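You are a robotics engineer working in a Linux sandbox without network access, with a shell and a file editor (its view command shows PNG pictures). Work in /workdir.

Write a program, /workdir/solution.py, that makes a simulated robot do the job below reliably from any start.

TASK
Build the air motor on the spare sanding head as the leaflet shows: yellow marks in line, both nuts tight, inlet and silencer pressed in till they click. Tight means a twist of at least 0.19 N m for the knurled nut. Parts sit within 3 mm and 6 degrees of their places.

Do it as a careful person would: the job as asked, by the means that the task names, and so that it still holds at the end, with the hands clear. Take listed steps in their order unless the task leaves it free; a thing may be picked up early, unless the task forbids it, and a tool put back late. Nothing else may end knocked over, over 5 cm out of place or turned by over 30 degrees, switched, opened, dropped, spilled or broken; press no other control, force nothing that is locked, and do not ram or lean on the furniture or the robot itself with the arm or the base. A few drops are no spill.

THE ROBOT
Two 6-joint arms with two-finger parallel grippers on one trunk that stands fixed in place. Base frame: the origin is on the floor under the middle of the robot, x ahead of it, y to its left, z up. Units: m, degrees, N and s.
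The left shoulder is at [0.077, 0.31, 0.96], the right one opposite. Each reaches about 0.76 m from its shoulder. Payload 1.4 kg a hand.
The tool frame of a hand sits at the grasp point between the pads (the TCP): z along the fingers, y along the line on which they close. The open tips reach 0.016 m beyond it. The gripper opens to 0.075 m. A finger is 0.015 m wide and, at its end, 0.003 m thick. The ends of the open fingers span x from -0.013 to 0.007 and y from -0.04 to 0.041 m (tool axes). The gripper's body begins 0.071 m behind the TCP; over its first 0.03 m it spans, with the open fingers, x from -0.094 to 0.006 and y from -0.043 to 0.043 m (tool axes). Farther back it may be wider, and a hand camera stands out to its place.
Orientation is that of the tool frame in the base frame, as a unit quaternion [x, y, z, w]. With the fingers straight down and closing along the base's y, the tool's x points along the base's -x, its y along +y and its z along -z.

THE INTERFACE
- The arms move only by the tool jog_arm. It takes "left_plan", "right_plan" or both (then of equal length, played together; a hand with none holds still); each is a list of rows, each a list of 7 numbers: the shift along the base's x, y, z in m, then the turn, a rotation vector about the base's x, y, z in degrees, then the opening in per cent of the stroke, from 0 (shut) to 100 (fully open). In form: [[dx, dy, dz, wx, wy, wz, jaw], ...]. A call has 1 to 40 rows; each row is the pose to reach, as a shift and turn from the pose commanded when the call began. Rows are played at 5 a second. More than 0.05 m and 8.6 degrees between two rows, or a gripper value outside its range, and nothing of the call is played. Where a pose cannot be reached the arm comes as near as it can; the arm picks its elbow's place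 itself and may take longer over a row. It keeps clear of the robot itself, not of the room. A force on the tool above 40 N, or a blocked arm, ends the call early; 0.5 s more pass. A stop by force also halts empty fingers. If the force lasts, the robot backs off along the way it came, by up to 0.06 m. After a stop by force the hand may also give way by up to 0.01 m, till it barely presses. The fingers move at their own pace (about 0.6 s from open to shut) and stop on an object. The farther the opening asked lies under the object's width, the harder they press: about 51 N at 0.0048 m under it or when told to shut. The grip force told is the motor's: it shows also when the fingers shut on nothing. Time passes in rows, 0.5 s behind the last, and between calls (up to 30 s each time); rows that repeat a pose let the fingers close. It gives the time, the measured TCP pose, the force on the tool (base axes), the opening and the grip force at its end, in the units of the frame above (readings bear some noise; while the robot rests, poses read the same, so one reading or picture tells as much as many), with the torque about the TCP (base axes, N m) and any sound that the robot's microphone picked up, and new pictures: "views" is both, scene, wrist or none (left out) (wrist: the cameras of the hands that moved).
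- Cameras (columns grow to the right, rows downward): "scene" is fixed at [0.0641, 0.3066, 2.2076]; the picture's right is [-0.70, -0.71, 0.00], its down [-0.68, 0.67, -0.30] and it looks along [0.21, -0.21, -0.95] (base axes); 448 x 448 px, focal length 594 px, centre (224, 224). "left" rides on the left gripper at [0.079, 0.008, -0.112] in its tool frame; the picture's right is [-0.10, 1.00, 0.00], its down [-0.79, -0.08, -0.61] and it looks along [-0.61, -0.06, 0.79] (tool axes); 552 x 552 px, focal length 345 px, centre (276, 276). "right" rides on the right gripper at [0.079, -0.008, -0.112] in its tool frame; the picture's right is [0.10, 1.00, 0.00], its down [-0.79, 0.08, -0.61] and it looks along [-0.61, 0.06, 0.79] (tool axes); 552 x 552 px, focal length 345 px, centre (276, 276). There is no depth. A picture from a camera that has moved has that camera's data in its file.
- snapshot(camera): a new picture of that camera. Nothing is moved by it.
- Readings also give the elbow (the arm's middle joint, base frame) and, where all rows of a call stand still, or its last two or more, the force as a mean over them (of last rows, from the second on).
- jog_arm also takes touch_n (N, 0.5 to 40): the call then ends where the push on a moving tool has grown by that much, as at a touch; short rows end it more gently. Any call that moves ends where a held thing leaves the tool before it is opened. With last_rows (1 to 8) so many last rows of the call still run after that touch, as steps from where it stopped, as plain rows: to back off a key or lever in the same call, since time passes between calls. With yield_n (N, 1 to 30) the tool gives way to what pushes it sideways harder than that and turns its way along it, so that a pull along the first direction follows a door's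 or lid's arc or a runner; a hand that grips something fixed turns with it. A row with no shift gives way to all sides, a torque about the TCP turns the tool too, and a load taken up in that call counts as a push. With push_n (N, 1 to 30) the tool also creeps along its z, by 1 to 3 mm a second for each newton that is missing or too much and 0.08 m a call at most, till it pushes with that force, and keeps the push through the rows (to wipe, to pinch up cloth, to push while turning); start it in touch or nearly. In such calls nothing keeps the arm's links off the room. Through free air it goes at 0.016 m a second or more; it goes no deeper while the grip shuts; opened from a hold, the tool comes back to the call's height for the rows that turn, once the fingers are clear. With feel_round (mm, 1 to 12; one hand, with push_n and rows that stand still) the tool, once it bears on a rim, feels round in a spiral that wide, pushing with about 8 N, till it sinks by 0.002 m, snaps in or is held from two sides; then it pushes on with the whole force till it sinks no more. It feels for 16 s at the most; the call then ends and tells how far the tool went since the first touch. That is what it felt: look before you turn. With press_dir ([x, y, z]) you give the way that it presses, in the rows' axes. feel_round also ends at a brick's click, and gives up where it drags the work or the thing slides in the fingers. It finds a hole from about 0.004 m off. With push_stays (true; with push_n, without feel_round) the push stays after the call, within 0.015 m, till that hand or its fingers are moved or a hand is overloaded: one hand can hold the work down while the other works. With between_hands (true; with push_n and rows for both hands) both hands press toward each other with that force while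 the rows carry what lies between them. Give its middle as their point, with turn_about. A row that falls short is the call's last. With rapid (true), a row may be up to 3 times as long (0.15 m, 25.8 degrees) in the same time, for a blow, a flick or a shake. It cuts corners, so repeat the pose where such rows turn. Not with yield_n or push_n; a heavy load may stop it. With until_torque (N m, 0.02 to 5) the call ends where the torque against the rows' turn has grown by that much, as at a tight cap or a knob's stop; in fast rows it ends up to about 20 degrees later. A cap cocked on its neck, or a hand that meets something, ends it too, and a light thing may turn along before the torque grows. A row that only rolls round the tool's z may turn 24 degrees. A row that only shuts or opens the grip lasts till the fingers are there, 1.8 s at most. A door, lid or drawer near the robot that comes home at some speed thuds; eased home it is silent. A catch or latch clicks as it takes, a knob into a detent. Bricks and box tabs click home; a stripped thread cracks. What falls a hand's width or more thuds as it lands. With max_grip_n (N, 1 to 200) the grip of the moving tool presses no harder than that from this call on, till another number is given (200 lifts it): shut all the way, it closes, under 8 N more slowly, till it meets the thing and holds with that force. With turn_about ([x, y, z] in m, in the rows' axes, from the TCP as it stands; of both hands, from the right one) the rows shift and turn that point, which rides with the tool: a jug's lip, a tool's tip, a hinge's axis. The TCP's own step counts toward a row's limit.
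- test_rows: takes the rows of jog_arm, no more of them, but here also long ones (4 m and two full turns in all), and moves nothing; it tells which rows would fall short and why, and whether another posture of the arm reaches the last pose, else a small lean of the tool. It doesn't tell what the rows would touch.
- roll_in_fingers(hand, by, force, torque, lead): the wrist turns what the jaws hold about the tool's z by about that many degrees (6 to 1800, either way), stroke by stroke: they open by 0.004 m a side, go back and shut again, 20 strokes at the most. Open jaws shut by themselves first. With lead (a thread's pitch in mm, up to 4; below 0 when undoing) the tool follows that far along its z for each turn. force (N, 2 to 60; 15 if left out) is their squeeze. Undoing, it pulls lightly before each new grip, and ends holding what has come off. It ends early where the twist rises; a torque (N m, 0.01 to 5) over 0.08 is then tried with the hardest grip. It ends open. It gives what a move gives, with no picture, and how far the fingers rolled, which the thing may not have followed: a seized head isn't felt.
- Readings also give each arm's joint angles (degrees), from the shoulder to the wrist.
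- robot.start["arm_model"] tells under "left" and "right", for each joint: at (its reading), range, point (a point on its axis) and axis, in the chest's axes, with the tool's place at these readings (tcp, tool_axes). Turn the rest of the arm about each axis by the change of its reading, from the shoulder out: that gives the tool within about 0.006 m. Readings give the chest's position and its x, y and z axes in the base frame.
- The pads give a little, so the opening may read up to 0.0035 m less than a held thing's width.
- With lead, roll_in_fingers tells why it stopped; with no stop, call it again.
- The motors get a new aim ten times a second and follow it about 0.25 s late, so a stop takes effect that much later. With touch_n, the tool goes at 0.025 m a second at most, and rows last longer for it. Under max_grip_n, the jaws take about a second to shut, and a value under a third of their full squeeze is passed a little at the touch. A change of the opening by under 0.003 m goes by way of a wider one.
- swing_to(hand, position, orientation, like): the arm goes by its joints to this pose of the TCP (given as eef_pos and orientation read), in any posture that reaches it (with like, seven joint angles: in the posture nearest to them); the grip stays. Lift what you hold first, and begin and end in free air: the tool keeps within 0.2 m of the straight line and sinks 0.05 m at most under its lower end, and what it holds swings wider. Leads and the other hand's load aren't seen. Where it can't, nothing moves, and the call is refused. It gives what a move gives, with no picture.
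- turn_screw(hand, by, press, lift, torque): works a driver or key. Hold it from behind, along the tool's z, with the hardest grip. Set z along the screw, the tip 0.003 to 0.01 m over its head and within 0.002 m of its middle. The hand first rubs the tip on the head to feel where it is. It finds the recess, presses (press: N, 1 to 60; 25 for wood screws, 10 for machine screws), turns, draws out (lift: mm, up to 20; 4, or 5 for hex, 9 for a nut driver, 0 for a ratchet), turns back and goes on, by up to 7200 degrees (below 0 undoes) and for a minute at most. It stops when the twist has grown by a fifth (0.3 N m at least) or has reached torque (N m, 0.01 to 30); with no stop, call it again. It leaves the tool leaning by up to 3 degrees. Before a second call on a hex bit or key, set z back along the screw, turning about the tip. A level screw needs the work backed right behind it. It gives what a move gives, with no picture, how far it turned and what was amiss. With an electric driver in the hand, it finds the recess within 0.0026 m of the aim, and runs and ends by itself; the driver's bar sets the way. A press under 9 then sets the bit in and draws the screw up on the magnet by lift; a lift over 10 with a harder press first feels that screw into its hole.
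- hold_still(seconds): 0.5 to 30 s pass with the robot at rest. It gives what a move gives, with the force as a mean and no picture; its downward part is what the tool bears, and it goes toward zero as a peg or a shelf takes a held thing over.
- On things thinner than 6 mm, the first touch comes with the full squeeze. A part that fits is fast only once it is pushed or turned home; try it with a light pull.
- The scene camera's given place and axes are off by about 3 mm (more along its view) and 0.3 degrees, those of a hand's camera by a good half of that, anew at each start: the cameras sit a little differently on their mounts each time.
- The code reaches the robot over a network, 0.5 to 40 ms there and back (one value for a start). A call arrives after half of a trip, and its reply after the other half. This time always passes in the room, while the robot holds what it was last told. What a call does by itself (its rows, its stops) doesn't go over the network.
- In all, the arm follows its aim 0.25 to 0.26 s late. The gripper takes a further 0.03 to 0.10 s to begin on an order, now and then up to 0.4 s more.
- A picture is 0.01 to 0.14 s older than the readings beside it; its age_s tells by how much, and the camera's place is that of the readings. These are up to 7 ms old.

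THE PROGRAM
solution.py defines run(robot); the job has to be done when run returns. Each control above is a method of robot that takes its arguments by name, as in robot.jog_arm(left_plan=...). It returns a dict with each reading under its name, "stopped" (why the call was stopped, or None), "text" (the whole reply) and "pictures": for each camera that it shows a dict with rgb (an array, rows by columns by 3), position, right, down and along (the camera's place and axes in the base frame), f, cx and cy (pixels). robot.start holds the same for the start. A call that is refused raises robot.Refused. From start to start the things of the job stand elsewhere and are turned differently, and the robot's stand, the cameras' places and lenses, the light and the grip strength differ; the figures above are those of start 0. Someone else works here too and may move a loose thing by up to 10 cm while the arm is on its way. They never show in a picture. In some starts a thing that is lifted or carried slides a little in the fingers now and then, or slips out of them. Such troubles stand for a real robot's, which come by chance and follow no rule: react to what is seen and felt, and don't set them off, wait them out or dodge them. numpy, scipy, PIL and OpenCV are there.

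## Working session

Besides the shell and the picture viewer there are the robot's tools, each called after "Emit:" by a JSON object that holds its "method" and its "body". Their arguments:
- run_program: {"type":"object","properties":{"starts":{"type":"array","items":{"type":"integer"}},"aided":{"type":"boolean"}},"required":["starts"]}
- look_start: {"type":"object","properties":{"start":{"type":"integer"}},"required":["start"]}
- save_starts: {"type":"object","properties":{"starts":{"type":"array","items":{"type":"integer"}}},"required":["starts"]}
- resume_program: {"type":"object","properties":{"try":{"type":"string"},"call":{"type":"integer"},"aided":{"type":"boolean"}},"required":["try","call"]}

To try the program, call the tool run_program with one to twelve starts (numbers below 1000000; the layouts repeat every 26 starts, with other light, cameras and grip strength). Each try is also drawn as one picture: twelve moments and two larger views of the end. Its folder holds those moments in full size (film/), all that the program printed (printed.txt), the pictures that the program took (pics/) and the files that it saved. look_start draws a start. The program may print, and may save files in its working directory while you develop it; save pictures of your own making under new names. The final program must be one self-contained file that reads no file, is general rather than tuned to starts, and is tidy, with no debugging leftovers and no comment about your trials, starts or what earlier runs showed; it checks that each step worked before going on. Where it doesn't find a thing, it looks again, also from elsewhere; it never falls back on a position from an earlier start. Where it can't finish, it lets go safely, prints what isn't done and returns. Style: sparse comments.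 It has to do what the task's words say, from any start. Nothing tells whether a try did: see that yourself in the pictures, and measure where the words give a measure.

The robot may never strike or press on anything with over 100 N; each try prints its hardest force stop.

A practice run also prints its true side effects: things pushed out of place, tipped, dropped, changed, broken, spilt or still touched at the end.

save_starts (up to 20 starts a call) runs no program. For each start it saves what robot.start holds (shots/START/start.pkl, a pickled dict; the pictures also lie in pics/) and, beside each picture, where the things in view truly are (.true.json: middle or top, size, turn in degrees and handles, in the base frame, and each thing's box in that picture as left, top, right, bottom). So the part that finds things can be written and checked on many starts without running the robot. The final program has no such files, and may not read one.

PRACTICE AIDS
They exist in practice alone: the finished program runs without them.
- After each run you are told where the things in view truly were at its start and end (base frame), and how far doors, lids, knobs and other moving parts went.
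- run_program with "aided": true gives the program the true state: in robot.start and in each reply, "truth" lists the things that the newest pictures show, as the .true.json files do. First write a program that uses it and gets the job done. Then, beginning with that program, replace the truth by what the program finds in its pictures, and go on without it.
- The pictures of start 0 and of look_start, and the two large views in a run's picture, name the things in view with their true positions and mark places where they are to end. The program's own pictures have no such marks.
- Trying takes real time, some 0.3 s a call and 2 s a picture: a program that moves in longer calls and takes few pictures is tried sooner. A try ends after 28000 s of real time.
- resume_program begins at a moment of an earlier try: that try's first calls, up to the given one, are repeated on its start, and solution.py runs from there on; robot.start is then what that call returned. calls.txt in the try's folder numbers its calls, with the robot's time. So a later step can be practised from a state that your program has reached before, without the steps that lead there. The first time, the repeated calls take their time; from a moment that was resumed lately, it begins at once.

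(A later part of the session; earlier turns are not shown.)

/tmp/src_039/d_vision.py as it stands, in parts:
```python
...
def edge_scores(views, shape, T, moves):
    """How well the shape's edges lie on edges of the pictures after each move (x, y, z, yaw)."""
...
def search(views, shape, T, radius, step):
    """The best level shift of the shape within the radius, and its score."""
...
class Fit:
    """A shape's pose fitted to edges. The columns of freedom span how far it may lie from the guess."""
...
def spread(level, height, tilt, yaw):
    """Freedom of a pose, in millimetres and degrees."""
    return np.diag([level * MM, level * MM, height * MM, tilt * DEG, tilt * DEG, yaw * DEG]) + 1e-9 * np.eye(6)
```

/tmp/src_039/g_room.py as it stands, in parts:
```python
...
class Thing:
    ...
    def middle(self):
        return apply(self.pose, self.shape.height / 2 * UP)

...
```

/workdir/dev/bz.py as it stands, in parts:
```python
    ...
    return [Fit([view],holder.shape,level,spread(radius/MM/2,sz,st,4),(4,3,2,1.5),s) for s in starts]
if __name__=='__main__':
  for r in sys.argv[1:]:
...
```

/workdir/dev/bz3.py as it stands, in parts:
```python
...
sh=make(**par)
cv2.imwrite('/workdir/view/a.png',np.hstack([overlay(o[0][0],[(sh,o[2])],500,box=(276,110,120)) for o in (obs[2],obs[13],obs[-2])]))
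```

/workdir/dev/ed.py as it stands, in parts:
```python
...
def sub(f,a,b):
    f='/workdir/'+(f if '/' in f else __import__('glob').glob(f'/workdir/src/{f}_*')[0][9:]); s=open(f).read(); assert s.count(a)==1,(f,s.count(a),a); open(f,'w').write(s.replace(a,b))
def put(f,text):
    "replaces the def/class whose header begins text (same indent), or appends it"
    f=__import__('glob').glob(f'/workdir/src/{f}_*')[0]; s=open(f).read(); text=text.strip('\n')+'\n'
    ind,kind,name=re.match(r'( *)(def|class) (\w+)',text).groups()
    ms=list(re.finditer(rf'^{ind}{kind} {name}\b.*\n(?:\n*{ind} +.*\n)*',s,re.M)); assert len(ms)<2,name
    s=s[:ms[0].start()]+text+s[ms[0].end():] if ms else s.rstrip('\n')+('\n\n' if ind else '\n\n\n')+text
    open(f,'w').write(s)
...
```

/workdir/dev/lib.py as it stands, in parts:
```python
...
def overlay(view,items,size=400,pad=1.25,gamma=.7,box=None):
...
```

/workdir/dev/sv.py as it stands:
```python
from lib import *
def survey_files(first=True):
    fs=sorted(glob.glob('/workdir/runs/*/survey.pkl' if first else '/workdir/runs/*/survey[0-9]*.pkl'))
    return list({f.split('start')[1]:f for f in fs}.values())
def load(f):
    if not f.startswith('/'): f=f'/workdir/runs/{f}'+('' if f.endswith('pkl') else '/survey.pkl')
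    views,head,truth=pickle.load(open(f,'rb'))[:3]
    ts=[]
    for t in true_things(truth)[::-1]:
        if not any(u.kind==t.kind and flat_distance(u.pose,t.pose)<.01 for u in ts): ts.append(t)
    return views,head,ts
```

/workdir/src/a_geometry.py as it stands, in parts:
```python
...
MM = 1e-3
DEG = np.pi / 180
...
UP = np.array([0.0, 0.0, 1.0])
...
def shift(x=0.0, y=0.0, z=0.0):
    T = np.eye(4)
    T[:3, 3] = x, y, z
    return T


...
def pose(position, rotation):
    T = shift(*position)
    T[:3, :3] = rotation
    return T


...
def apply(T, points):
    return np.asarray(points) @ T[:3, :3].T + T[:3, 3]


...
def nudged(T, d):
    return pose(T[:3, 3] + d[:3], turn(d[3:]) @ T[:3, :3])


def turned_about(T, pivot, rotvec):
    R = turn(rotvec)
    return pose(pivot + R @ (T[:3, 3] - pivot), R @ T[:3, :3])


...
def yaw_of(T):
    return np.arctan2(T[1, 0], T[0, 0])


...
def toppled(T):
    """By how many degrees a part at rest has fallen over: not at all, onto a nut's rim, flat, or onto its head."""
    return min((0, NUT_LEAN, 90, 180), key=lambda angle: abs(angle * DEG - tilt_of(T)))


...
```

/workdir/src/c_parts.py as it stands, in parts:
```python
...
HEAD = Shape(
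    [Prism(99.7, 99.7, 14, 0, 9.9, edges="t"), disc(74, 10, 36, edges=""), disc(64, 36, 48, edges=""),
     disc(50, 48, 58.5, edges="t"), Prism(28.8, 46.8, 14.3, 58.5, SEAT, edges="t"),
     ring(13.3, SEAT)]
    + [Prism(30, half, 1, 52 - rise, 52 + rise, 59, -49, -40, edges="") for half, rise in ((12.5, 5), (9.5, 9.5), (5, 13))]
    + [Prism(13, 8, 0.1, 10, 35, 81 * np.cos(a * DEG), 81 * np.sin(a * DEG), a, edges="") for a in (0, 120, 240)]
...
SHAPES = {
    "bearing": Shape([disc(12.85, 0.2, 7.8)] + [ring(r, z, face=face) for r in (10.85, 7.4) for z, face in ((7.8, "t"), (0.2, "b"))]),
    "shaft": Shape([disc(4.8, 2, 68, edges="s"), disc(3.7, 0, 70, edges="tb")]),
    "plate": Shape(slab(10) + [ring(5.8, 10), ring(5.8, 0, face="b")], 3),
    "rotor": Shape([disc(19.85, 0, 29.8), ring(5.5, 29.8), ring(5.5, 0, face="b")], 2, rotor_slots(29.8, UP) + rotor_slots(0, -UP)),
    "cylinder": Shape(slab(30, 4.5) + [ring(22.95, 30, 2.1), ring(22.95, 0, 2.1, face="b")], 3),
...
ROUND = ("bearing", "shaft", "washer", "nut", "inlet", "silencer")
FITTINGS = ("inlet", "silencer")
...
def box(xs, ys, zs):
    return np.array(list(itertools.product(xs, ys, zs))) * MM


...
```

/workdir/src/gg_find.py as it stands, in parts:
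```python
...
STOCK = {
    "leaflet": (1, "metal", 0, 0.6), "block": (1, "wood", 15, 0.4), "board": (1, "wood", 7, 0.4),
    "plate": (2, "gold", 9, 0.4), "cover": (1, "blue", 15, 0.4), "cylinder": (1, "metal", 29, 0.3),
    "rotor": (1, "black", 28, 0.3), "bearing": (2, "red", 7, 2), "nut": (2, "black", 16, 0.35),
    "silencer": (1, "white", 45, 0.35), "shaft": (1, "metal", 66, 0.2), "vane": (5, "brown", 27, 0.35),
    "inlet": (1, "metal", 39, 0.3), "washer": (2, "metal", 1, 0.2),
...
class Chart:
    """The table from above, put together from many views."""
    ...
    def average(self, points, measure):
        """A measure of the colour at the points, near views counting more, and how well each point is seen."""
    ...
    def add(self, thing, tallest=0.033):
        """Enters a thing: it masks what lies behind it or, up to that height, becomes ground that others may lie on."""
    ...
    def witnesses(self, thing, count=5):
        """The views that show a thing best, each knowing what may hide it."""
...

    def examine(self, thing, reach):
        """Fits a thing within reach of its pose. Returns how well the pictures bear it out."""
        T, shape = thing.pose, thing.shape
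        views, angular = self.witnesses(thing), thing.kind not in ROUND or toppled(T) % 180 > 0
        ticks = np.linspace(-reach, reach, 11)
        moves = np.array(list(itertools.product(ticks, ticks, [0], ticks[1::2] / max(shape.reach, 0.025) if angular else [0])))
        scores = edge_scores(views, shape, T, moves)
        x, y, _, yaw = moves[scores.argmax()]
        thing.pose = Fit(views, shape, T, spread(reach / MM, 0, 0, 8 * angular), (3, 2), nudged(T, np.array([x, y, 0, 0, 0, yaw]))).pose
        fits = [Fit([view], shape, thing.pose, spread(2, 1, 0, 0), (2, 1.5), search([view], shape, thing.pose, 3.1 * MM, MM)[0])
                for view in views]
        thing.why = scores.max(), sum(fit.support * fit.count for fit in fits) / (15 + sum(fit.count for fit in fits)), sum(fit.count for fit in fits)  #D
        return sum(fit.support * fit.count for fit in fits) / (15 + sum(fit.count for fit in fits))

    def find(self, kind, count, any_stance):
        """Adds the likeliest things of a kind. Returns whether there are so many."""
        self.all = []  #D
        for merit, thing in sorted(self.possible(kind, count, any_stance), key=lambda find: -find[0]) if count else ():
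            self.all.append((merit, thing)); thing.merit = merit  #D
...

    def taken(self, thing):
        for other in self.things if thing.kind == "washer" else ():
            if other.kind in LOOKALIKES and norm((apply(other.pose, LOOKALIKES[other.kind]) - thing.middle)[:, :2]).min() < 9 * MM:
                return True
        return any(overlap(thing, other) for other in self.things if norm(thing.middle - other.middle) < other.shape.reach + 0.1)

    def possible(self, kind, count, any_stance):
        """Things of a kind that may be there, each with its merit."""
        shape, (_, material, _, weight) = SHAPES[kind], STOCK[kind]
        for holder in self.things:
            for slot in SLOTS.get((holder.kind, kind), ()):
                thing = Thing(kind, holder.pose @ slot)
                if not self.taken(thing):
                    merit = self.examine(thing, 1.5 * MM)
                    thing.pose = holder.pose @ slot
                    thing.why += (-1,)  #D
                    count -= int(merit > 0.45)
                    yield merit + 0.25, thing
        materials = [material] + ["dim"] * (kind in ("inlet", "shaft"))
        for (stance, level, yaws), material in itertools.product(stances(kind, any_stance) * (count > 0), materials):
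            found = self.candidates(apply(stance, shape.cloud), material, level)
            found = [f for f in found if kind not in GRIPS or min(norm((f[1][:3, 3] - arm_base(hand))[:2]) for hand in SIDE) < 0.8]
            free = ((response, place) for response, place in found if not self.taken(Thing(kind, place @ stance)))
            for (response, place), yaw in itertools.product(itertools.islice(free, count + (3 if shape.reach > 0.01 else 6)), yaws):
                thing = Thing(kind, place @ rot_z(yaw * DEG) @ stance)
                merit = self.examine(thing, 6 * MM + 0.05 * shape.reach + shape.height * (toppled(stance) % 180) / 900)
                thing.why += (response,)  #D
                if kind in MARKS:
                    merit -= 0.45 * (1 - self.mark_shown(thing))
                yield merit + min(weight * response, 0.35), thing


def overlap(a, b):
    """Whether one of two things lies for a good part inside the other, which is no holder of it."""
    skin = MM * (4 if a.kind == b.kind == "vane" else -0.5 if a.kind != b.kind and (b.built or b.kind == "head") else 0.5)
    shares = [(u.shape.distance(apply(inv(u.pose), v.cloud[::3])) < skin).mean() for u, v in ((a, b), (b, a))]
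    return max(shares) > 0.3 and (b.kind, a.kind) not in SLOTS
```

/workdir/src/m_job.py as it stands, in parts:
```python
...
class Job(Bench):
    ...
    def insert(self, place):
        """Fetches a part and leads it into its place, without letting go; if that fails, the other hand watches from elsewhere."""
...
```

```bash
cd /workdir/dev; cat > pol.py <<'E'
from sv import *
FS='035_start42/survey68 035_start42/survey462 037_start94/survey68 037_start94/survey793 037_start94/survey1029 039_start120/survey152 035_start80/survey976 037_start84/survey1068 037_start84/survey1408 037_start84/survey1456 037_start98/survey1022 037_start98/survey818 041_start124/survey449'.split()
ims=[]
if __name__=='__main__':
  for f in FS:
    views,head,truth,things=pickle.load(open('/workdir/runs/'+f+'.pkl','rb'))
    C=Chart(views)
    for t in things: t.shape=SHAPES.get(t.kind,HEAD); C.add(t)
    for t in things:
        if t.kind in FITTINGS and toppled(t.pose):
            for v in C.witnesses(t)[-2:]:
                im=overlay(v,[(t.shape,t.pose)],220,1.7); cv2.putText(im,f[4:],(2,12),0,.4,(0,0,0)); ims.append(im)
  ims+=[0*ims[0]]*(-len(ims)%6)
  cv2.imwrite('/workdir/view/a.png',np.vstack([np.hstack(ims[i:i+6]) for i in range(0,len(ims),6)]))
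E
python3 pol.py
```

```text
(no output)
```

View /workdir/view/a.png

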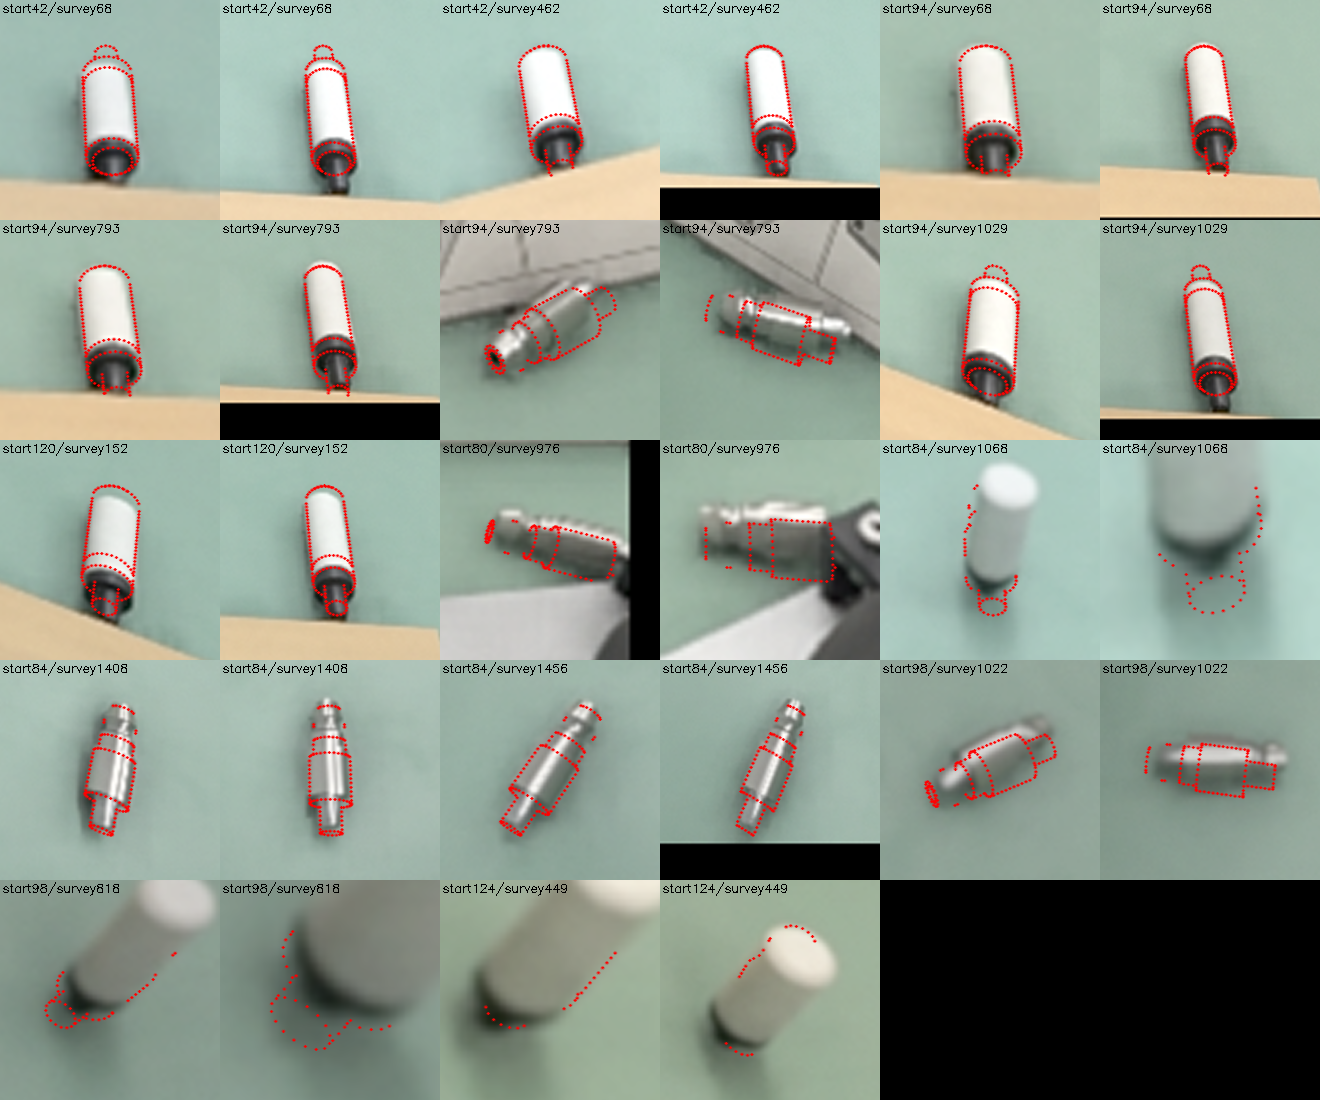

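```bash
cd /workdir/dev; cat ed.py | head -30; python3 - <<'E'
from ed import *
sub('gg','''    def taken(self, thing):''','''    def plug_shown(self, silencer):
        """How plainly, from 0 to 1, a lying silencer shows its black plug at the end where its pose has it."""
        plug, cap = (self.average(apply(silencer.pose, box((0,), (5,), range(z, z + 11, 2))), lambda logs: logs[:, 1])[0].mean()
                     for z in (6, 40))
        silencer.mark = cap - plug  #D
        return np.interp(cap - plug, (-0.3, 0.1), (0, 1))

    def taken(self, thing):''')
sub('gg','''                yield merit + min(weight''','''                if kind == "silencer" and toppled(stance):
                    merit -= 0.45 * (1 - self.plug_shown(thing))
                yield merit + min(weight''')
E
cat > /tmp/p2.py <<'E'
import sys; sys.path.insert(0,'/workdir/dev')
from sv import *
kind=sys.argv[1]
for f in sys.argv[2:]:
    views,head,truth,things=pickle.load(open('/workdir/runs/'+f+'.pkl','rb'))
    order=list(STOCK); C=Chart(views)
    for t in things:
        t.shape=SHAPES.get(t.kind,HEAD)
        if t.built or t.kind=='head' or order.index(t.kind)<order.index(kind): C.add(t)
    C.find(kind,1,False)
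    print(f,[(float(round(m,2)),t.middle.round(3).tolist(),toppled(t.pose),round(yaw_of(t.pose)/DEG),round(float(getattr(t,'mark',0)),2),int(t.why[2]),'*'*(t in C.things)) for i,(m,t) in enumerate(C.all) if i<3 or t in C.things])
E
python3 /tmp/p2.py silencer 035_start42/survey{68,325,462,636} 037_start94/survey{68,793,1029,1063,1231} 039_start120/survey152 & python3 /tmp/p2.py inlet 035_start80/survey976 037_start94/survey{793,827} 037_start84/survey{1068,1408,1456} 037_start98/survey{1022,818} 041_start124/survey449 > /tmp/o2; wait; cat /tmp/o2
```

```text
import re
def sub(f,a,b):
    f='/workdir/'+(f if '/' in f else __import__('glob').glob(f'/workdir/src/{f}_*')[0][9:]); s=open(f).read(); assert s.count(a)==1,(f,s.count(a),a); open(f,'w').write(s.replace(a,b))
def put(f,text):
    "replaces the def/class whose header begins text (same indent), or appends it"
    f=__import__('glob').glob(f'/workdir/src/{f}_*')[0]; s=open(f).read(); text=text.strip('\n')+'\n'
    ind,kind,name=re.match(r'( *)(def|class) (\w+)',text).groups()
    ms=list(re.finditer(rf'^{ind}{kind} {name}\b.*\n(?:\n*{ind} +.*\n)*',s,re.M)); assert len(ms)<2,name
    s=s[:ms[0].start()]+text+s[ms[0].end():] if ms else s.rstrip('\n')+('\n\n' if ind else '\n\n\n')+text
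    open(f,'w').write(s)
def cut(f,name):
    f=__import__('glob').glob(f'/workdir/src/{f}_*')[0]; s=open(f).read()
    m=re.search(rf'\n*^( *)(?:def|class) {name}\b.*\n(?:\n*\1 +.*\n)*',s,re.M); open(f,'w').write(s[:m.start()]+'\n'+s[m.end():])
035_start80/survey976 [(0.69, [0.555, -0.475, 0.747], 90, 55, 0.0, 30, ''), (0.63, [0.54, -0.465, 0.747], 90, -125, 0.0, 71, ''), (0.61, [0.653, -0.047, 0.747], 90, 144, 0.0, 353, '')]
037_start94/survey793 [(0.6, [0.671, -0.075, 0.747], 90, -176, 0.0, 578, ''), (0.59, [0.661, -0.407, 0.747], 90, 77, 0.0, 239, ''), (0.55, [0.444, 0.023, 0.772], 0, 0, 0.0, 348, '')]
037_start94/survey827 [(0.63, [0.664, -0.406, 0.747], 90, 77, 0.0, 265, ''), (0.61, [0.661, -0.408, 0.747], 90, -95, 0.0, 223, ''), (0.55, [0.444, 0.021, 0.772], 0, 0, 0.0, 287, '')]
037_start84/survey1068 [(0.72, [0.257, 0.052, 0.747], 90, 72, 0.0, 587, '*'), (0.63, [0.456, -0.348, 0.747], 90, -90, 0.0, 193, ''), (0.61, [0.417, -0.357, 0.747], 90, 107, 0.0, 174, '')]
037_start84/survey1408 [(0.66, [0.259, 0.055, 0.747], 90, 72, 0.0, 585, ''), (0.6, [0.455, -0.35, 0.747], 90, -81, 0.0, 87, ''), (0.53, [0.258, 0.055, 0.747], 90, -99, 0.0, 578, '')]
037_start84/survey1456 [(0.74, [0.315, 0.141, 0.747], 90, 46, 0.0, 559, '*'), (0.59, [0.434, -0.352, 0.747], 90, -87, 0.0, 161, ''), (0.58, [0.309, 0.146, 0.747], 90, -135, 0.0, 586, '')]
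037_start98/survey1022 [(0.61, [0.571, -0.395, 0.747], 90, -89, 0.0, 43, ''), (0.55, [0.438, -0.269, 0.747], 90, 32, 0.0, 444, ''), (0.51, [0.437, -0.268, 0.747], 90, -158, 0.0, 558, '')]
037_start98/survey818 [(0.68, [0.435, -0.551, 0.762], 0, 0, 0.0, 47, '*'), (0.65, [0.447, -0.562, 0.747], 90, 50, 0.0, 52, ''), (0.62, [0.446, -0.562, 0.747], 90, -134, 0.0, 55, '')]
041_start124/survey449 [(0.77, [0.44, -0.558, 0.747], 90, 51, 0.0, 55, '*'), (0.74, [0.424, -0.23, 0.762], 0, 0, 0.0, 599, ''), (0.68, [0.435, -0.553, 0.747], 90, 42, 0.0, 91, '')]Traceback (most recent call last):
  File "/tmp/p2.py", line 2, in <module>
    from sv import *
  File "/workdir/dev/sv.py", line 1, in <module>
    from lib import *
  File "/workdir/dev/lib.py", line 6, in <module>
    if os.path.exists('/workdir/view/a.png') and not os.environ.get('BG'): os.remove('/workdir/view/a.png')
                                                                           ~~~~~~~~~^^^^^^^^^^^^^^^^^^^^^^^
FileNotFoundError: [Errno 2] No such file or directory: '/workdir/view/a.png'
```

```bash
cd /workdir; cat runs/053_start195/printed.txt; ls runs/053_start195/pics | grep png | tail -n +150 | tr '\n' ' ' | sed 's/.png//g; s/_left/L/g; s/_right/R/g' | cut -c1-2200
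```

```text
the plate slipped out of the fingers; trying again
the nut slipped out of the fingers; trying again
the nut slipped out of the fingers; trying again
no nut is to be seen; trying again
no nut is to be seen; trying again
no nut is to be seen; trying again
no nut is to be seen; trying again
no nut is to be seen; trying again
no nut is to be seen; trying again
no nut is to be seen; trying again
Stopped: no nut is to be seen. Not done: right nut, tightening the right nut, inlet, silencer.
1219R 1221R 1223R 1225R 1228L 122L 1230L 1233L 1235L 1237L 1239L 123R 1241L 1243L 1246R 1248R 1250R 1252R 1254R 1256R 1258R 1260R 1263L 1265L 1267L 1269L 126L 1271L 1273L 1275L 1277L 1279L 127R 1281L 1283L 1285L 1288R 1290R 1292R 1294R 1296R 1298R 1300R 1302R 1304R 1306R 1308R 1310R 1314L 1316L 1318L 1320L 1322L 1324L 1326L 1328L 132L 1331R 1333R 1335R 1337R 1339R 133R 1341R 1343R 1345R 1348L 1350L 1352L 1354L 1356L 1358L 135R 1360L 1362L 1365R 1367R 1369R 1371R 1373R 1375R 1377R 1379R 1382L 1384L 1386L 1389L 138R 1391L 1393L 1395L 1397L 1399L 1401L 1403L 1405L 1408R 140R 1410R 1412R 1414R 1416R 1418R 1420R 1422R 1424R 1426R 1428R 1430R 1433L 1435L 1437L 1439L 1441L 1443L 1445L 1447L 1450R 1452R 1454R 1456R 1458R 1460R 1462R 1464R 1468L 1470L 1472L 1474L 1476L 1478L 147L 1480L 1482L 1485R 1487R 1489R 148R 1491R 1493R 1495R 1497R 1499R 1502L 1504L 1506L 1508L 150L 1510L 1512L 1514L 1516L 1518L 151R 1520L 1522L 1524L 1527R 1529R 1531R 1533R 1535R 1537R 1539R 1541R 1543R 1545R 1547R 1549R 1553L 1555L 1557L 1559L 1561L 1563L 1565L 1567L 1570R 1572R 1574R 1576R 1578R 1580R 1582R 1584R 1587L 1589L 1591L 1593L 1595L 1597L 1599L 1601L 1604R 1606R 1608R 160L 1610R 1612R 1614R 1616R 1618R 161R 1621L 1623L 1625L 1627L 1629L 1631L 1633L 1635L 1637L 1639L 1642L 1644L 1647R 1649R 164L 1651R 1653R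 1655R 1657R 1659R 1661R 1663R 1665R 1667R 1669R 166L 1672L 1674L 1676L 1678L 1680L 1682L 1684L 1686L 1689R 168L 1691R 1693R 1695R 1697R 1699R 1701R 1703R 1706L 1708L 1710L 1712L 1714L 1716L 1718L 1720L 1723R 1725R 1727R 1730R 1732R 1734R 1736R 1738R 1741L 1743L 1745L 1747L 1749L 1751L 1753L 1755L 1757L 1759L 175L 1761L 1763L 1766R 1768R 176R 1770R 1772R 1774R 1776R 1778R 1780R 1782R 1784R 1786R 1788R 1791L 1793L 1795L 1797L 1799L 179L 1801L 1803L 1805L 1808R 180R 1810R 1812R 1814R 1816R 1818R 1820R 1822R 184L 185R 192L 193R 195L 197L 199L 206L 207R 213L 214R 222L 223R 226L 228L 234L 235R 239L 240R 242L 243R 247L 248R 249L 250R 253L 255L 257L 263L 264R 268L 269R 271L 272R 276L 277R 278L 279R 282L 284L 286L 291L 292R 296L 297R 299L 300R 304L 305R 306L 307R 309L 311L 313L 319L 320R 323L 324R 326L 327R 332L 333R 334L 335R 337L 339L 341L 346L 347R 351L 352R 354L 355R 359L 360R 361L 362R 3
```

```bash
cd /workdir/dev; export BG=1; sed -i "s/int(t.why\[2\]),/np.round(t.why,2).tolist(),/" /tmp/p2.py; python3 /tmp/p2.py silencer 035_start42/survey{68,325,462,636} 037_start94/survey{68,793,1029,1063,1231} 039_start120/survey152 & python3 /tmp/p2.py inlet 035_start80/survey976 037_start94/survey{793,911} 037_start84/survey{1068,1408,1456} 037_start98/survey{1022,818} 041_start124/survey449 > /tmp/o2; wait; cat /tmp/o2; cat det.py dr.py; cat ../src/h_survey.py
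```

```text
035_start42/survey68 [(0.57, [0.666, -0.4, 0.748], 90, 73, 0.74, [0.31, 0.43, 629.0, 0.41], ''), (0.56, [0.57, -0.076, 0.758], 90, -3, 0.19, [0.34, 0.41, 312.0, 0.42], ''), (0.48, [0.676, -0.245, 0.764], 0, 0, 0.0, [0.27, 0.38, 714.0, 0.28], '')]
035_start42/survey325 [(0.74, [0.329, -0.4, 0.764], 0, 0, 0.0, [0.47, 0.63, 267.0, 0.31], '*'), (0.63, [0.446, -0.378, 0.772], 0, 0, 0.0, [0.38, 0.48, 235.0, 0.43], ''), (0.52, [0.672, -0.406, 0.748], 90, 98, 0.2, [0.31, 0.35, 678.0, 0.48], '')]
035_start42/survey462 [(0.68, [0.673, -0.405, 0.748], 90, 90, 0.22, [0.31, 0.52, 593.0, 0.48], '*'), (0.57, [0.331, -0.401, 0.764], 0, 0, 0.0, [0.27, 0.48, 680.0, 0.25], ''), (0.48, [0.57, -0.083, 0.758], 90, 3, 0.06, [0.32, 0.39, 303.0, 0.4], '')]
035_start42/survey636 [(0.81, [0.671, -0.405, 0.748], 90, 90, 0.51, [0.33, 0.64, 572.0, 0.48], '*'), (0.57, [0.329, -0.402, 0.764], 0, 0, 0.0, [0.28, 0.48, 677.0, 0.26], ''), (0.5, [0.57, -0.083, 0.758], 90, 2, 0.05, [0.31, 0.41, 302.0, 0.41], '')]
037_start94/survey68 [(0.79, [0.665, -0.408, 0.748], 90, 91, 0.95, [0.43, 0.64, 627.0, 0.4], '*'), (0.56, [0.57, -0.072, 0.758], 90, -4, 0.3, [0.4, 0.41, 245.0, 0.42], ''), (0.47, [0.675, -0.247, 0.764], 0, 0, 0.0, [0.25, 0.38, 708.0, 0.27], '')]
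037_start94/survey793 [(0.78, [0.666, -0.408, 0.748], 90, 91, 1.1, [0.47, 0.61, 643.0, 0.49], '*'), (0.55, [0.547, -0.076, 0.774], 0, 0, 0.0, [0.24, 0.45, 172.0, 0.3], ''), (0.47, [0.549, -0.145, 0.758], 90, -89, 0.13, [0.24, 0.36, 563.0, 0.34], '')]
037_start94/survey1029 [(0.94, [0.668, -0.408, 0.748], 90, 90, 0.64, [0.49, 0.76, 651.0, 0.5], '*'), (0.56, [0.571, -0.074, 0.758], 90, -1, 0.44, [0.33, 0.42, 236.0, 0.4], ''), (0.45, [0.568, -0.117, 0.758], 90, -178, 0.44, [0.2, 0.35, 514.0, 0.28], '')]
037_start94/survey1063 [(0.59, [0.671, -0.407, 0.748], 90, 98, 0.3, [0.31, 0.42, 668.0, 0.49], ''), (0.47, [0.549, -0.145, 0.758], 90, -90, 0.17, [0.25, 0.36, 561.0, 0.33], ''), (0.46, [0.643, -0.4, 0.764], 0, 0, 0.0, [0.24, 0.29, 584.0, 0.49], '')]
037_start94/survey1231 [(0.95, [0.668, -0.408, 0.748], 90, 91, 0.74, [0.45, 0.78, 537.0, 0.48], '*'), (0.53, [0.57, -0.082, 0.758], 90, -5, 0.51, [0.34, 0.39, 270.0, 0.4], ''), (0.46, [0.811, 0.144, 0.748], 90, 73, 0.08, [0.27, 0.38, 583.0, 0.29], '')]
039_start120/survey152 [(0.83, [0.671, -0.406, 0.748], 90, 90, 0.42, [0.39, 0.67, 579.0, 0.46], '*'), (0.57, [0.442, -0.379, 0.772], 0, 0, 0.0, [0.3, 0.49, 687.0, 0.24], ''), (0.57, [0.57, -0.076, 0.758], 90, -1, 0.08, [0.35, 0.45, 334.0, 0.42], '')]
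035_start80/survey976 [(0.69, [0.555, -0.475, 0.747], 90, 55, 0.0, [0.22, 0.59, 30.0, 0.35], ''), (0.63, [0.54, -0.465, 0.747], 90, -125, 0.0, [0.27, 0.52, 71.0, 0.35], ''), (0.61, [0.653, -0.047, 0.747], 90, 144, 0.0, [0.32, 0.43, 353.0, 0.59], '')]
037_start94/survey793 [(0.6, [0.671, -0.075, 0.747], 90, -176, 0.0, [0.3, 0.47, 578.0, 0.41], ''), (0.59, [0.661, -0.407, 0.747], 90, 77, 0.0, [0.34, 0.47, 239.0, 0.39], ''), (0.55, [0.444, 0.023, 0.772], 0, 0, 0.0, [0.3, 0.43, 348.0, 0.41], '')]
037_start94/survey911 [(0.73, [0.574, -0.36, 0.747], 90, -86, 0.0, [0.22, 0.64, 117.0, 0.33], ''), (0.72, [0.66, -0.408, 0.747], 90, -93, 0.0, [0.35, 0.6, 194.0, 0.43], ''), (0.65, [0.5, 0.277, 0.747], 90, 2, 0.0, [0.24, 0.53, 197.0, 0.38], '')]
037_start84/survey1068 [(0.72, [0.257, 0.052, 0.747], 90, 72, 0.0, [0.27, 0.57, 587.0, 0.51], '*'), (0.63, [0.456, -0.348, 0.747], 90, -90, 0.0, [0.17, 0.52, 193.0, 0.36], ''), (0.61, [0.417, -0.357, 0.747], 90, 107, 0.0, [0.21, 0.51, 174.0, 0.34], '')]
037_start84/survey1408 [(0.66, [0.259, 0.055, 0.747], 90, 72, 0.0, [0.26, 0.51, 585.0, 0.49], ''), (0.6, [0.455, -0.35, 0.747], 90, -81, 0.0, [0.17, 0.5, 87.0, 0.34], ''), (0.53, [0.258, 0.055, 0.747], 90, -99, 0.0, [0.25, 0.38, 578.0, 0.49], '')]
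037_start84/survey1456 [(0.74, [0.315, 0.141, 0.747], 90, 46, 0.0, [0.28, 0.58, 559.0, 0.54], '*'), (0.59, [0.434, -0.352, 0.747], 90, -87, 0.0, [0.24, 0.49, 161.0, 0.33], ''), (0.58, [0.309, 0.146, 0.747], 90, -135, 0.0, [0.26, 0.42, 586.0, 0.54], '')]
037_start98/survey1022 [(0.61, [0.571, -0.395, 0.747], 90, -89, 0.0, [0.18, 0.49, 43.0, 0.39], ''), (0.55, [0.438, -0.269, 0.747], 90, 32, 0.0, [0.3, 0.38, 444.0, 0.56], ''), (0.51, [0.437, -0.268, 0.747], 90, -158, 0.0, [0.32, 0.34, 558.0, 0.56], '')]
037_start98/survey818 [(0.68, [0.435, -0.551, 0.762], 0, 0, 0.0, [0.46, 0.51, 47.0, 0.58], '*'), (0.65, [0.447, -0.562, 0.747], 90, 50, 0.0, [0.32, 0.48, 52.0, 0.55], ''), (0.62, [0.446, -0.562, 0.747], 90, -134, 0.0, [0.36, 0.45, 55.0, 0.55], '')]
041_start124/survey449 [(0.77, [0.44, -0.558, 0.747], 90, 51, 0.0, [0.39, 0.6, 55.0, 0.54], '*'), (0.74, [0.424, -0.23, 0.762], 0, 0, 0.0, [0.4, 0.63, 599.0, 0.36], ''), (0.68, [0.435, -0.553, 0.747], 90, 42, 0.0, [0.32, 0.53, 91.0, 0.51], '')]
"det.py [kinds] files: runs the detector on saved surveys"
from sv import *
def match(t,ts):
    c=[u for u in ts if u.kind==t.kind]
    if not c: return None,None
    u=min(c,key=lambda u:norm(u.middle-t.middle)); sym=GRIPS[t.kind].symmetry if t.kind in GRIPS else 360
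    return (t.middle-u.middle)/MM,(wrap(yaw_of(t.pose)-yaw_of(u.pose),sym*DEG)/DEG if sym else 0)
def one(f):
    views,head,ts=load(f); t0=time.time(); C=Chart(views); C.add(Thing('head',head,HEAD)); out=[]
    A=[]
    for k in STOCK: C.find(k,STOCK[k][0],False); A+=C.all
    off=np.median([d for d,a in [match(t,ts) for t in C.things] if d is not None],0)
    for m,t in A:
        d,a=match(t,ts); out.append((f,t.kind,m,t in C.things,None if d is None else d-off,a,t.why,t.pose,getattr(t,'mark',0)))
    return out,time.time()-t0,C.grid[C.table][:,1].max()-head[1,3]
if __name__=='__main__':
    import multiprocessing as mp
    R=mp.Pool(2).map(one,sys.argv[1:] or survey_files()); pickle.dump(R,open('det.pkl','wb')); print(np.round([r[1] for r in R]),np.round([r[2] for r in R],3))
from lib import *
R=[x for r in pickle.load(open('det.pkl','rb')) for x in r[0]]
good=lambda x:x[4] is not None and norm(x[4])<(50 if x[1]=='leaflet' else 9) and abs(x[5])<15 and (tilt_of(x[7])<1.2)
for k in STOCK:
    X=[x for x in R if x[1]==k]; T=[x for x in X if x[3] and good(x)]; F=[x for x in X if x[4] is not None and norm(x[4])>50]
    p=lambda v,q=(0,10,50):np.percentile(v,q).round(2) if len(v) else '-'
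    print(k,len(T),'/',STOCK[k][0]*len({x[0] for x in R}),'merit',p([x[2] for x in T]),'sup',p([x[6][1] for x in T],(0,50)),'resp',p([x[6][3] for x in T],(0,50)),'err',p([norm(x[4]) for x in T],(50,100)),'| false',p([x[2] for x in F],(90,100)),'sup',p([x[6][1] for x in F],(90,100)),'resp',p([x[6][3] for x in F],(90,100)),*(['mark',p([x[8] for x in T])] if k in MARKS else []))
    for x in [x for x in X if x[3] and not good(x) and x[4] is not None][:6]: print('    BAD',x[0].split('/')[-2] if '/' in x[0] else x[0],round(x[2],2),x[4] is not None and x[4].round(),x[5] and round(x[5]),np.round(x[6],2),x[7][:3,3].round(3),round(tilt_of(x[7])/DEG))
    for f in {x[0] for x in R}:
        if sum(x[3] for x in X if x[0]==f)<STOCK[k][0]:
            print('    MISS',f.split('/')[-2] if '/' in f else f,[(round(x[2],2),x[4] is not None and x[4].round(),np.round(x[6],2)) for x in sorted([x for x in X if x[0]==f and not x[3]],key=lambda x:norm(x[4]) if x[4] is not None else 0)[:1]])
# ---------------------------------------------------------------- looking round

# Tool poses of the left hand high over the table: x, y, z, yaw and pitch. The right hand mirrors them.
LOOKOUTS = [(0.25, 0.33, 0.97, 0, -8), (0.34, 0.33, 1.0, 0, 8), (0.44, 0.33, 1.01, 0, 20), (0.56, 0.34, 1.0, 0, 35),
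            (0.50, 0.12, 1.03, -20, 33), (0.42, 0.11, 1.02, -20, 14), (0.34, 0.10, 1.0, -15, 5), (0.25, 0.09, 0.97, -10, -6)]
LOOKOUT_CHANGES = [(0, 0, 0, 0, 0), (0.02, 0.09, 0, 22, 3), (0.04, -0.03, 0, -22, 4)]
REST = (0.29, 0.31, 1.0, 0, 10)


def tool_turn(yaw, pitch):
    return rot_z(yaw) @ rot_y(-pitch) @ DOWN


def posture(arm, x, y, z, yaw, pitch):
    """The joint angles for such a pose, drawn back as far as keeps the elbow bent."""
    side = SIDE[arm.hand]
    postures = (arm.inverse(shift(x - back, y * side, z) @ tool_turn(yaw * side * DEG, pitch * DEG)) for back in np.arange(0, 0.3, 5 * MM))
    return np.clip(next(q for q in postures if q[2] > STEADY_ELBOW), arm.low - DEG, arm.high + DEG)


def head_lookouts(arm, head, count):
    """Postures, as unlike as possible, from which the camera sees the whole head from a safe height."""
    found = []
    for yaw, pitch, roll, distance in itertools.product(range(-120, 121, 20), range(-20, 61, 10), (-15, 0, 15), (0.25, 0.33)):
        R = tool_turn(yaw * DEG, pitch * DEG) @ rot_x(roll * DEG)
        T = shift(*(head[:3, 3] + 0.04 * UP - apply(R, arm.mount[:3, 3] + distance * np.array([-0.3, 0, 0.95])))) @ R
        q, body = arm.inverse(T), apply(T, [[0, 0, 0], [0.11, 0, -0.12], [-0.09, 0, -0.1]]) - head[:3, 3]
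        if (arm.margin(q) > 2 * DEG and q[2] > STEADY_ELBOW and body[:, 2].min() > 0.19 and body[:, 0].max() < 0.1
                and (SIDE[arm.hand] * (body[:, 1] + head[1, 3])).min() > -0.12):
            found.append(q)
    chosen = [arm.q]
    while found and len(chosen) <= count:
        chosen.append(max(found, key=lambda q: min(norm((q - c) * [3, 2, 2, 1.5, 1.5, 0.7]) for c in chosen)))
    return sorted(chosen[1:], key=lambda q: q[5])


def glide(arm, q, floor=0.93):
    """Goes to a posture through the free air above everything on the table."""
    path = arm.joint_path(arm.q, q)
    for step in path[:-1]:
        step[1] -= max(floor - arm.forward(step)[2, 3], 0) / 0.3
    arm.follow(path)


def sight_head(arm, view, head):
    view.camera, view.mount = arm.camera_at(view.motor), arm.mount
    fit = (follow_head(view, head) if arm.sightings else None) or recognise_head(view, head)
    if fit:
        arm.sightings.append((view.motor, inv(view.camera) @ fit.pose, fit.covariance))
    return fit


def look_round(arm, variant=0):
    """Pictures one half of the table; each variant does so from other places."""
    views, arm.opening = [], 2 * MM
    for lookout in LOOKOUTS:
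        glide(arm, posture(arm, *np.add(lookout, LOOKOUT_CHANGES[variant % len(LOOKOUT_CHANGES)])))
        views.append(arm.view())
    return views


def look_at_head(arm, head):
    views = []
    for q in head_lookouts(arm, shift(z=0.05) @ head, 4):
        glide(arm, np.clip(q, arm.low, arm.high), 0.98)
        views.append(arm.view())
    return views


def rough_head(arm):
    """Looks round till the head's dark body is seen. Returns the views and about where it stands."""
    views = []
    for variant in range(len(LOOKOUT_CHANGES)):
        views += look_round(arm, variant)
        chart = Chart(views)
        dark = cv2.GaussianBlur(chart.layer("black", 0.04)[0] * chart.table, (0, 0), 0.04 / CELL)
        if dark.max() > 0.6:
            return views, shift(*chart.grid[dark == dark.max()][0])
    raise Failure("the sanding head was not found")


def calibrate_on_head(arm, views, head, freedom):
    """Calibrates the arm on the head, in these views and in close ones. Returns all views and the head's pose."""
    for view in views:
        sight_head(arm, view, head)
    arm.opening, close_views = FULL_OPENING, []
    for q in head_lookouts(arm, head, 8):
        if arm.sightings:
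            head = arm.calibrate(head, freedom)
        glide(arm, np.clip(q, arm.low, arm.high))
        close_views.append(arm.view())
        sight_head(arm, close_views[-1], head)
    glide(arm, posture(arm, *REST))
    if len(arm.sightings) < 3:
        raise Failure(f"the {arm.hand} camera did not make out the head")
    head = arm.calibrate(head, freedom)
    arm.find_fingers(close_views)
    head = arm.calibrate(head, freedom)
    for view in views + close_views:
        view.camera, view.mount = arm.camera_at(view.motor), arm.mount
    return views + close_views, head
```

```bash
cd /workdir/dev; export BG=1; python3 - <<'E'
from ed import *
put('gg','''
    def examine(self, thing, reach):
        """Fits a thing within reach of its pose. Returns how well the pictures bear it out."""
        T, shape = thing.pose, thing.shape
        views, angular = self.witnesses(thing), thing.kind not in ROUND or toppled(T) % 180 > 0
        if thing.kind in FITTINGS and angular:
            thing.pose = search_lying(views, thing)
        else:
            ticks = np.linspace(-reach, reach, 11)
            moves = np.array(list(itertools.product(ticks, ticks, [0], ticks[1::2] / max(shape.reach, 0.025) if angular else [0])))
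            x, y, _, yaw = moves[edge_scores(views, shape, T, moves).argmax()]
            thing.pose = Fit(views, shape, T, spread(reach / MM, 0, 0, 8 * angular), (3, 2), nudged(T, np.array([x, y, 0, 0, 0, yaw]))).pose
        fits = [Fit([view], shape, thing.pose, spread(2, 1, 0, 0), (2, 1.5), search([view], shape, thing.pose, 3.1 * MM, MM)[0])
                for view in views]
        count = max(sum(fit.count for fit in fits), 250 * (thing.kind == "inlet"))
        thing.why = 0, sum(fit.support * fit.count for fit in fits) / (15 + count), sum(fit.count for fit in fits)  #D
        return sum(fit.support * fit.count for fit in fits) / (15 + count)
''')
sub('gg','''def overlap(a, b):''','''def search_lying(views, thing):
    """The shift and turn of a slender thing on its side that suit the views best, each of which may be a little off."""
    ticks, best = np.arange(-8, 9) * 1.2 * MM, (-1, thing.pose)
    moves = np.array(list(itertools.product(ticks, ticks, [0], [0])))
    for yaw in range(-20, 21, 4):
        T, scores = turned_about(thing.pose, thing.middle, yaw * DEG * UP), np.zeros(len(moves))
        for view in views:
            own = edge_scores([view], thing.shape, T, moves).reshape(len(ticks), -1)
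            scores += sum(cv2.dilate(own, np.ones((size, size))) for size in (3, 5)).ravel()
        best = max(best, (scores.max(), shift(*moves[scores.argmax(), :3]) @ T), key=lambda found: found[0])
    return best[1]


def overlap(a, b):''')
E
time python3 /tmp/p2.py silencer 035_start42/survey{68,325,462,636} 037_start94/survey{68,793,1029,1063,1231} 039_start120/survey152 & python3 /tmp/p2.py inlet 035_start80/survey976 037_start94/survey{793,911} 037_start84/survey{1068,1408,1456} 037_start98/survey{1022,818} 041_start124/survey449 > /tmp/o2; wait; cat /tmp/o2
```

```text
035_start42/survey68 [(0.69, [0.67, -0.408, 0.748], 90, 90, 0.57, [0.0, 0.54, 636.0, 0.41], '*'), (0.48, [0.571, -0.079, 0.758], 90, 2, 0.02, [0.0, 0.43, 361.0, 0.42], ''), (0.48, [0.676, -0.245, 0.764], 0, 0, 0.0, [0.0, 0.38, 714.0, 0.28], '')]
035_start42/survey325 [(0.74, [0.329, -0.4, 0.764], 0, 0, 0.0, [0.0, 0.63, 267.0, 0.31], '*'), (0.63, [0.446, -0.378, 0.772], 0, 0, 0.0, [0.0, 0.48, 235.0, 0.43], ''), (0.54, [0.569, -0.082, 0.758], 90, 2, 0.14, [0.0, 0.41, 172.0, 0.39], '')]
035_start42/survey462 [(0.57, [0.331, -0.401, 0.764], 0, 0, 0.0, [0.0, 0.48, 680.0, 0.25], ''), (0.46, [0.57, -0.083, 0.758], 90, 2, 0.03, [0.0, 0.4, 300.0, 0.4], ''), (0.44, [0.442, -0.383, 0.772], 0, 0, 0.0, [0.0, 0.37, 690.0, 0.21], '')]
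035_start42/survey636 [(0.57, [0.329, -0.402, 0.764], 0, 0, 0.0, [0.0, 0.48, 677.0, 0.26], ''), (0.53, [0.569, -0.082, 0.758], 90, 2, 0.07, [0.0, 0.42, 277.0, 0.41], ''), (0.46, [0.408, -0.14, 0.758], 90, 90, 0.07, [0.0, 0.38, 640.0, 0.31], '')]
037_start94/survey68 [(0.69, [0.668, -0.409, 0.748], 90, 90, 0.63, [0.0, 0.55, 644.0, 0.4], '*'), (0.47, [0.675, -0.247, 0.764], 0, 0, 0.0, [0.0, 0.38, 708.0, 0.27], ''), (0.47, [0.571, -0.074, 0.758], 90, -6, 0.31, [0.0, 0.32, 297.0, 0.42], '')]
037_start94/survey793 [(0.73, [0.669, -0.408, 0.748], 90, 90, 0.74, [0.0, 0.56, 658.0, 0.49], '*'), (0.55, [0.547, -0.076, 0.774], 0, 0, 0.0, [0.0, 0.45, 172.0, 0.3], ''), (0.51, [0.569, -0.079, 0.758], 90, -6, 0.24, [0.0, 0.4, 105.0, 0.31], '')]
037_start94/survey1029 [(0.71, [0.672, -0.409, 0.748], 90, 90, 0.1, [0.0, 0.54, 682.0, 0.5], '*'), (0.57, [0.569, -0.077, 0.758], 90, -2, 0.48, [0.0, 0.43, 260.0, 0.4], ''), (0.46, [0.569, -0.123, 0.758], 90, 177, 0.28, [0.0, 0.36, 524.0, 0.28], '')]
037_start94/survey1063 [(0.48, [0.415, -0.145, 0.758], 90, -90, 0.13, [0.0, 0.38, 696.0, 0.28], ''), (0.47, [0.554, -0.147, 0.758], 90, -90, 0.12, [0.0, 0.36, 563.0, 0.33], ''), (0.46, [0.643, -0.4, 0.764], 0, 0, 0.0, [0.0, 0.29, 584.0, 0.49], '')]
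037_start94/survey1231 [(0.67, [0.672, -0.408, 0.748], 90, 90, 0.2, [0.0, 0.51, 581.0, 0.48], '*'), (0.57, [0.569, -0.084, 0.758], 90, -2, 0.17, [0.0, 0.42, 290.0, 0.4], ''), (0.48, [0.809, 0.144, 0.748], 90, 74, 0.08, [0.0, 0.4, 581.0, 0.29], '')]
039_start120/survey152 [(0.57, [0.442, -0.379, 0.772], 0, 0, 0.0, [0.0, 0.49, 687.0, 0.24], ''), (0.53, [0.674, -0.406, 0.748], 90, 90, -0.02, [0.0, 0.51, 591.0, 0.46], ''), (0.43, [0.407, -0.14, 0.758], 90, 90, 0.08, [0.0, 0.35, 663.0, 0.29], '')]
035_start80/survey976 [(0.66, [0.658, -0.05, 0.747], 90, -17, 0.0, [0.0, 0.49, 439.0, 0.59], '*'), (0.58, [0.658, -0.046, 0.747], 90, 155, 0.0, [0.0, 0.4, 480.0, 0.59], ''), (0.5, [0.623, -0.133, 0.757], 90, -8, 0.0, [0.0, 0.4, 576.0, 0.33], '')]
037_start94/survey793 [(0.63, [0.672, -0.076, 0.747], 90, -172, 0.0, [0.0, 0.5, 556.0, 0.41], ''), (0.55, [0.444, 0.023, 0.772], 0, 0, 0.0, [0.0, 0.43, 348.0, 0.41], ''), (0.55, [0.495, 0.34, 0.747], 90, 180, 0.0, [0.0, 0.44, 285.0, 0.37], '')]
037_start94/survey911 [(0.7, [0.679, -0.08, 0.747], 90, -168, 0.0, [0.0, 0.58, 556.0, 0.4], '*'), (0.58, [0.661, -0.402, 0.747], 90, -79, 0.0, [0.0, 0.45, 343.0, 0.43], ''), (0.49, [0.664, -0.402, 0.747], 90, 97, 0.0, [0.0, 0.36, 306.0, 0.43], '')]
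037_start84/survey1068 [(0.71, [0.258, 0.051, 0.747], 90, 73, 0.0, [0.0, 0.56, 560.0, 0.51], '*'), (0.52, [0.61, -0.414, 0.747], 90, -103, 0.0, [0.0, 0.4, 291.0, 0.38], ''), (0.49, [0.613, -0.415, 0.747], 90, 77, 0.0, [0.0, 0.37, 238.0, 0.38], '')]
037_start84/survey1408 [(0.73, [0.256, 0.051, 0.747], 90, 73, 0.0, [0.0, 0.58, 560.0, 0.49], '*'), (0.49, [0.625, 0.105, 0.747], 90, -102, 0.0, [0.0, 0.41, 572.0, 0.26], ''), (0.47, [0.252, 0.056, 0.747], 90, -103, 0.0, [0.0, 0.33, 573.0, 0.49], '')]
037_start84/survey1456 [(0.72, [0.314, 0.14, 0.747], 90, 45, 0.0, [0.0, 0.56, 560.0, 0.54], '*'), (0.56, [0.308, 0.145, 0.747], 90, -139, 0.0, [0.0, 0.4, 586.0, 0.54], ''), (0.48, [0.436, -0.287, 0.747], 90, 45, 0.0, [0.0, 0.34, 306.0, 0.45], '')]
037_start98/survey1022 [(0.55, [0.44, -0.271, 0.747], 90, 32, 0.0, [0.0, 0.38, 466.0, 0.56], ''), (0.54, [0.439, -0.27, 0.747], 90, -160, 0.0, [0.0, 0.37, 558.0, 0.56], ''), (0.54, [0.434, 0.297, 0.747], 90, -172, 0.0, [0.0, 0.42, 433.0, 0.39], '')]
037_start98/survey818 [(0.73, [0.44, -0.27, 0.747], 90, 28, 0.0, [0.0, 0.56, 457.0, 0.55], '*'), (0.64, [0.438, -0.268, 0.747], 90, -152, 0.0, [0.0, 0.47, 501.0, 0.55], ''), (0.48, [0.438, 0.237, 0.747], 90, -168, 0.0, [0.0, 0.37, 385.0, 0.37], '')]
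041_start124/survey449 [(0.74, [0.424, -0.23, 0.762], 0, 0, 0.0, [0.0, 0.63, 599.0, 0.36], '*'), (0.53, [0.426, -0.398, 0.77], 0, 0, 0.0, [0.0, 0.35, 222.0, 0.6], ''), (0.49, [0.433, -0.443, 0.763], 90, -95, 0.0, [0.0, 0.41, 260.0, 0.28], '')]
real	1m7.614s
user	1m6.129s
sys	0m0.979s
```

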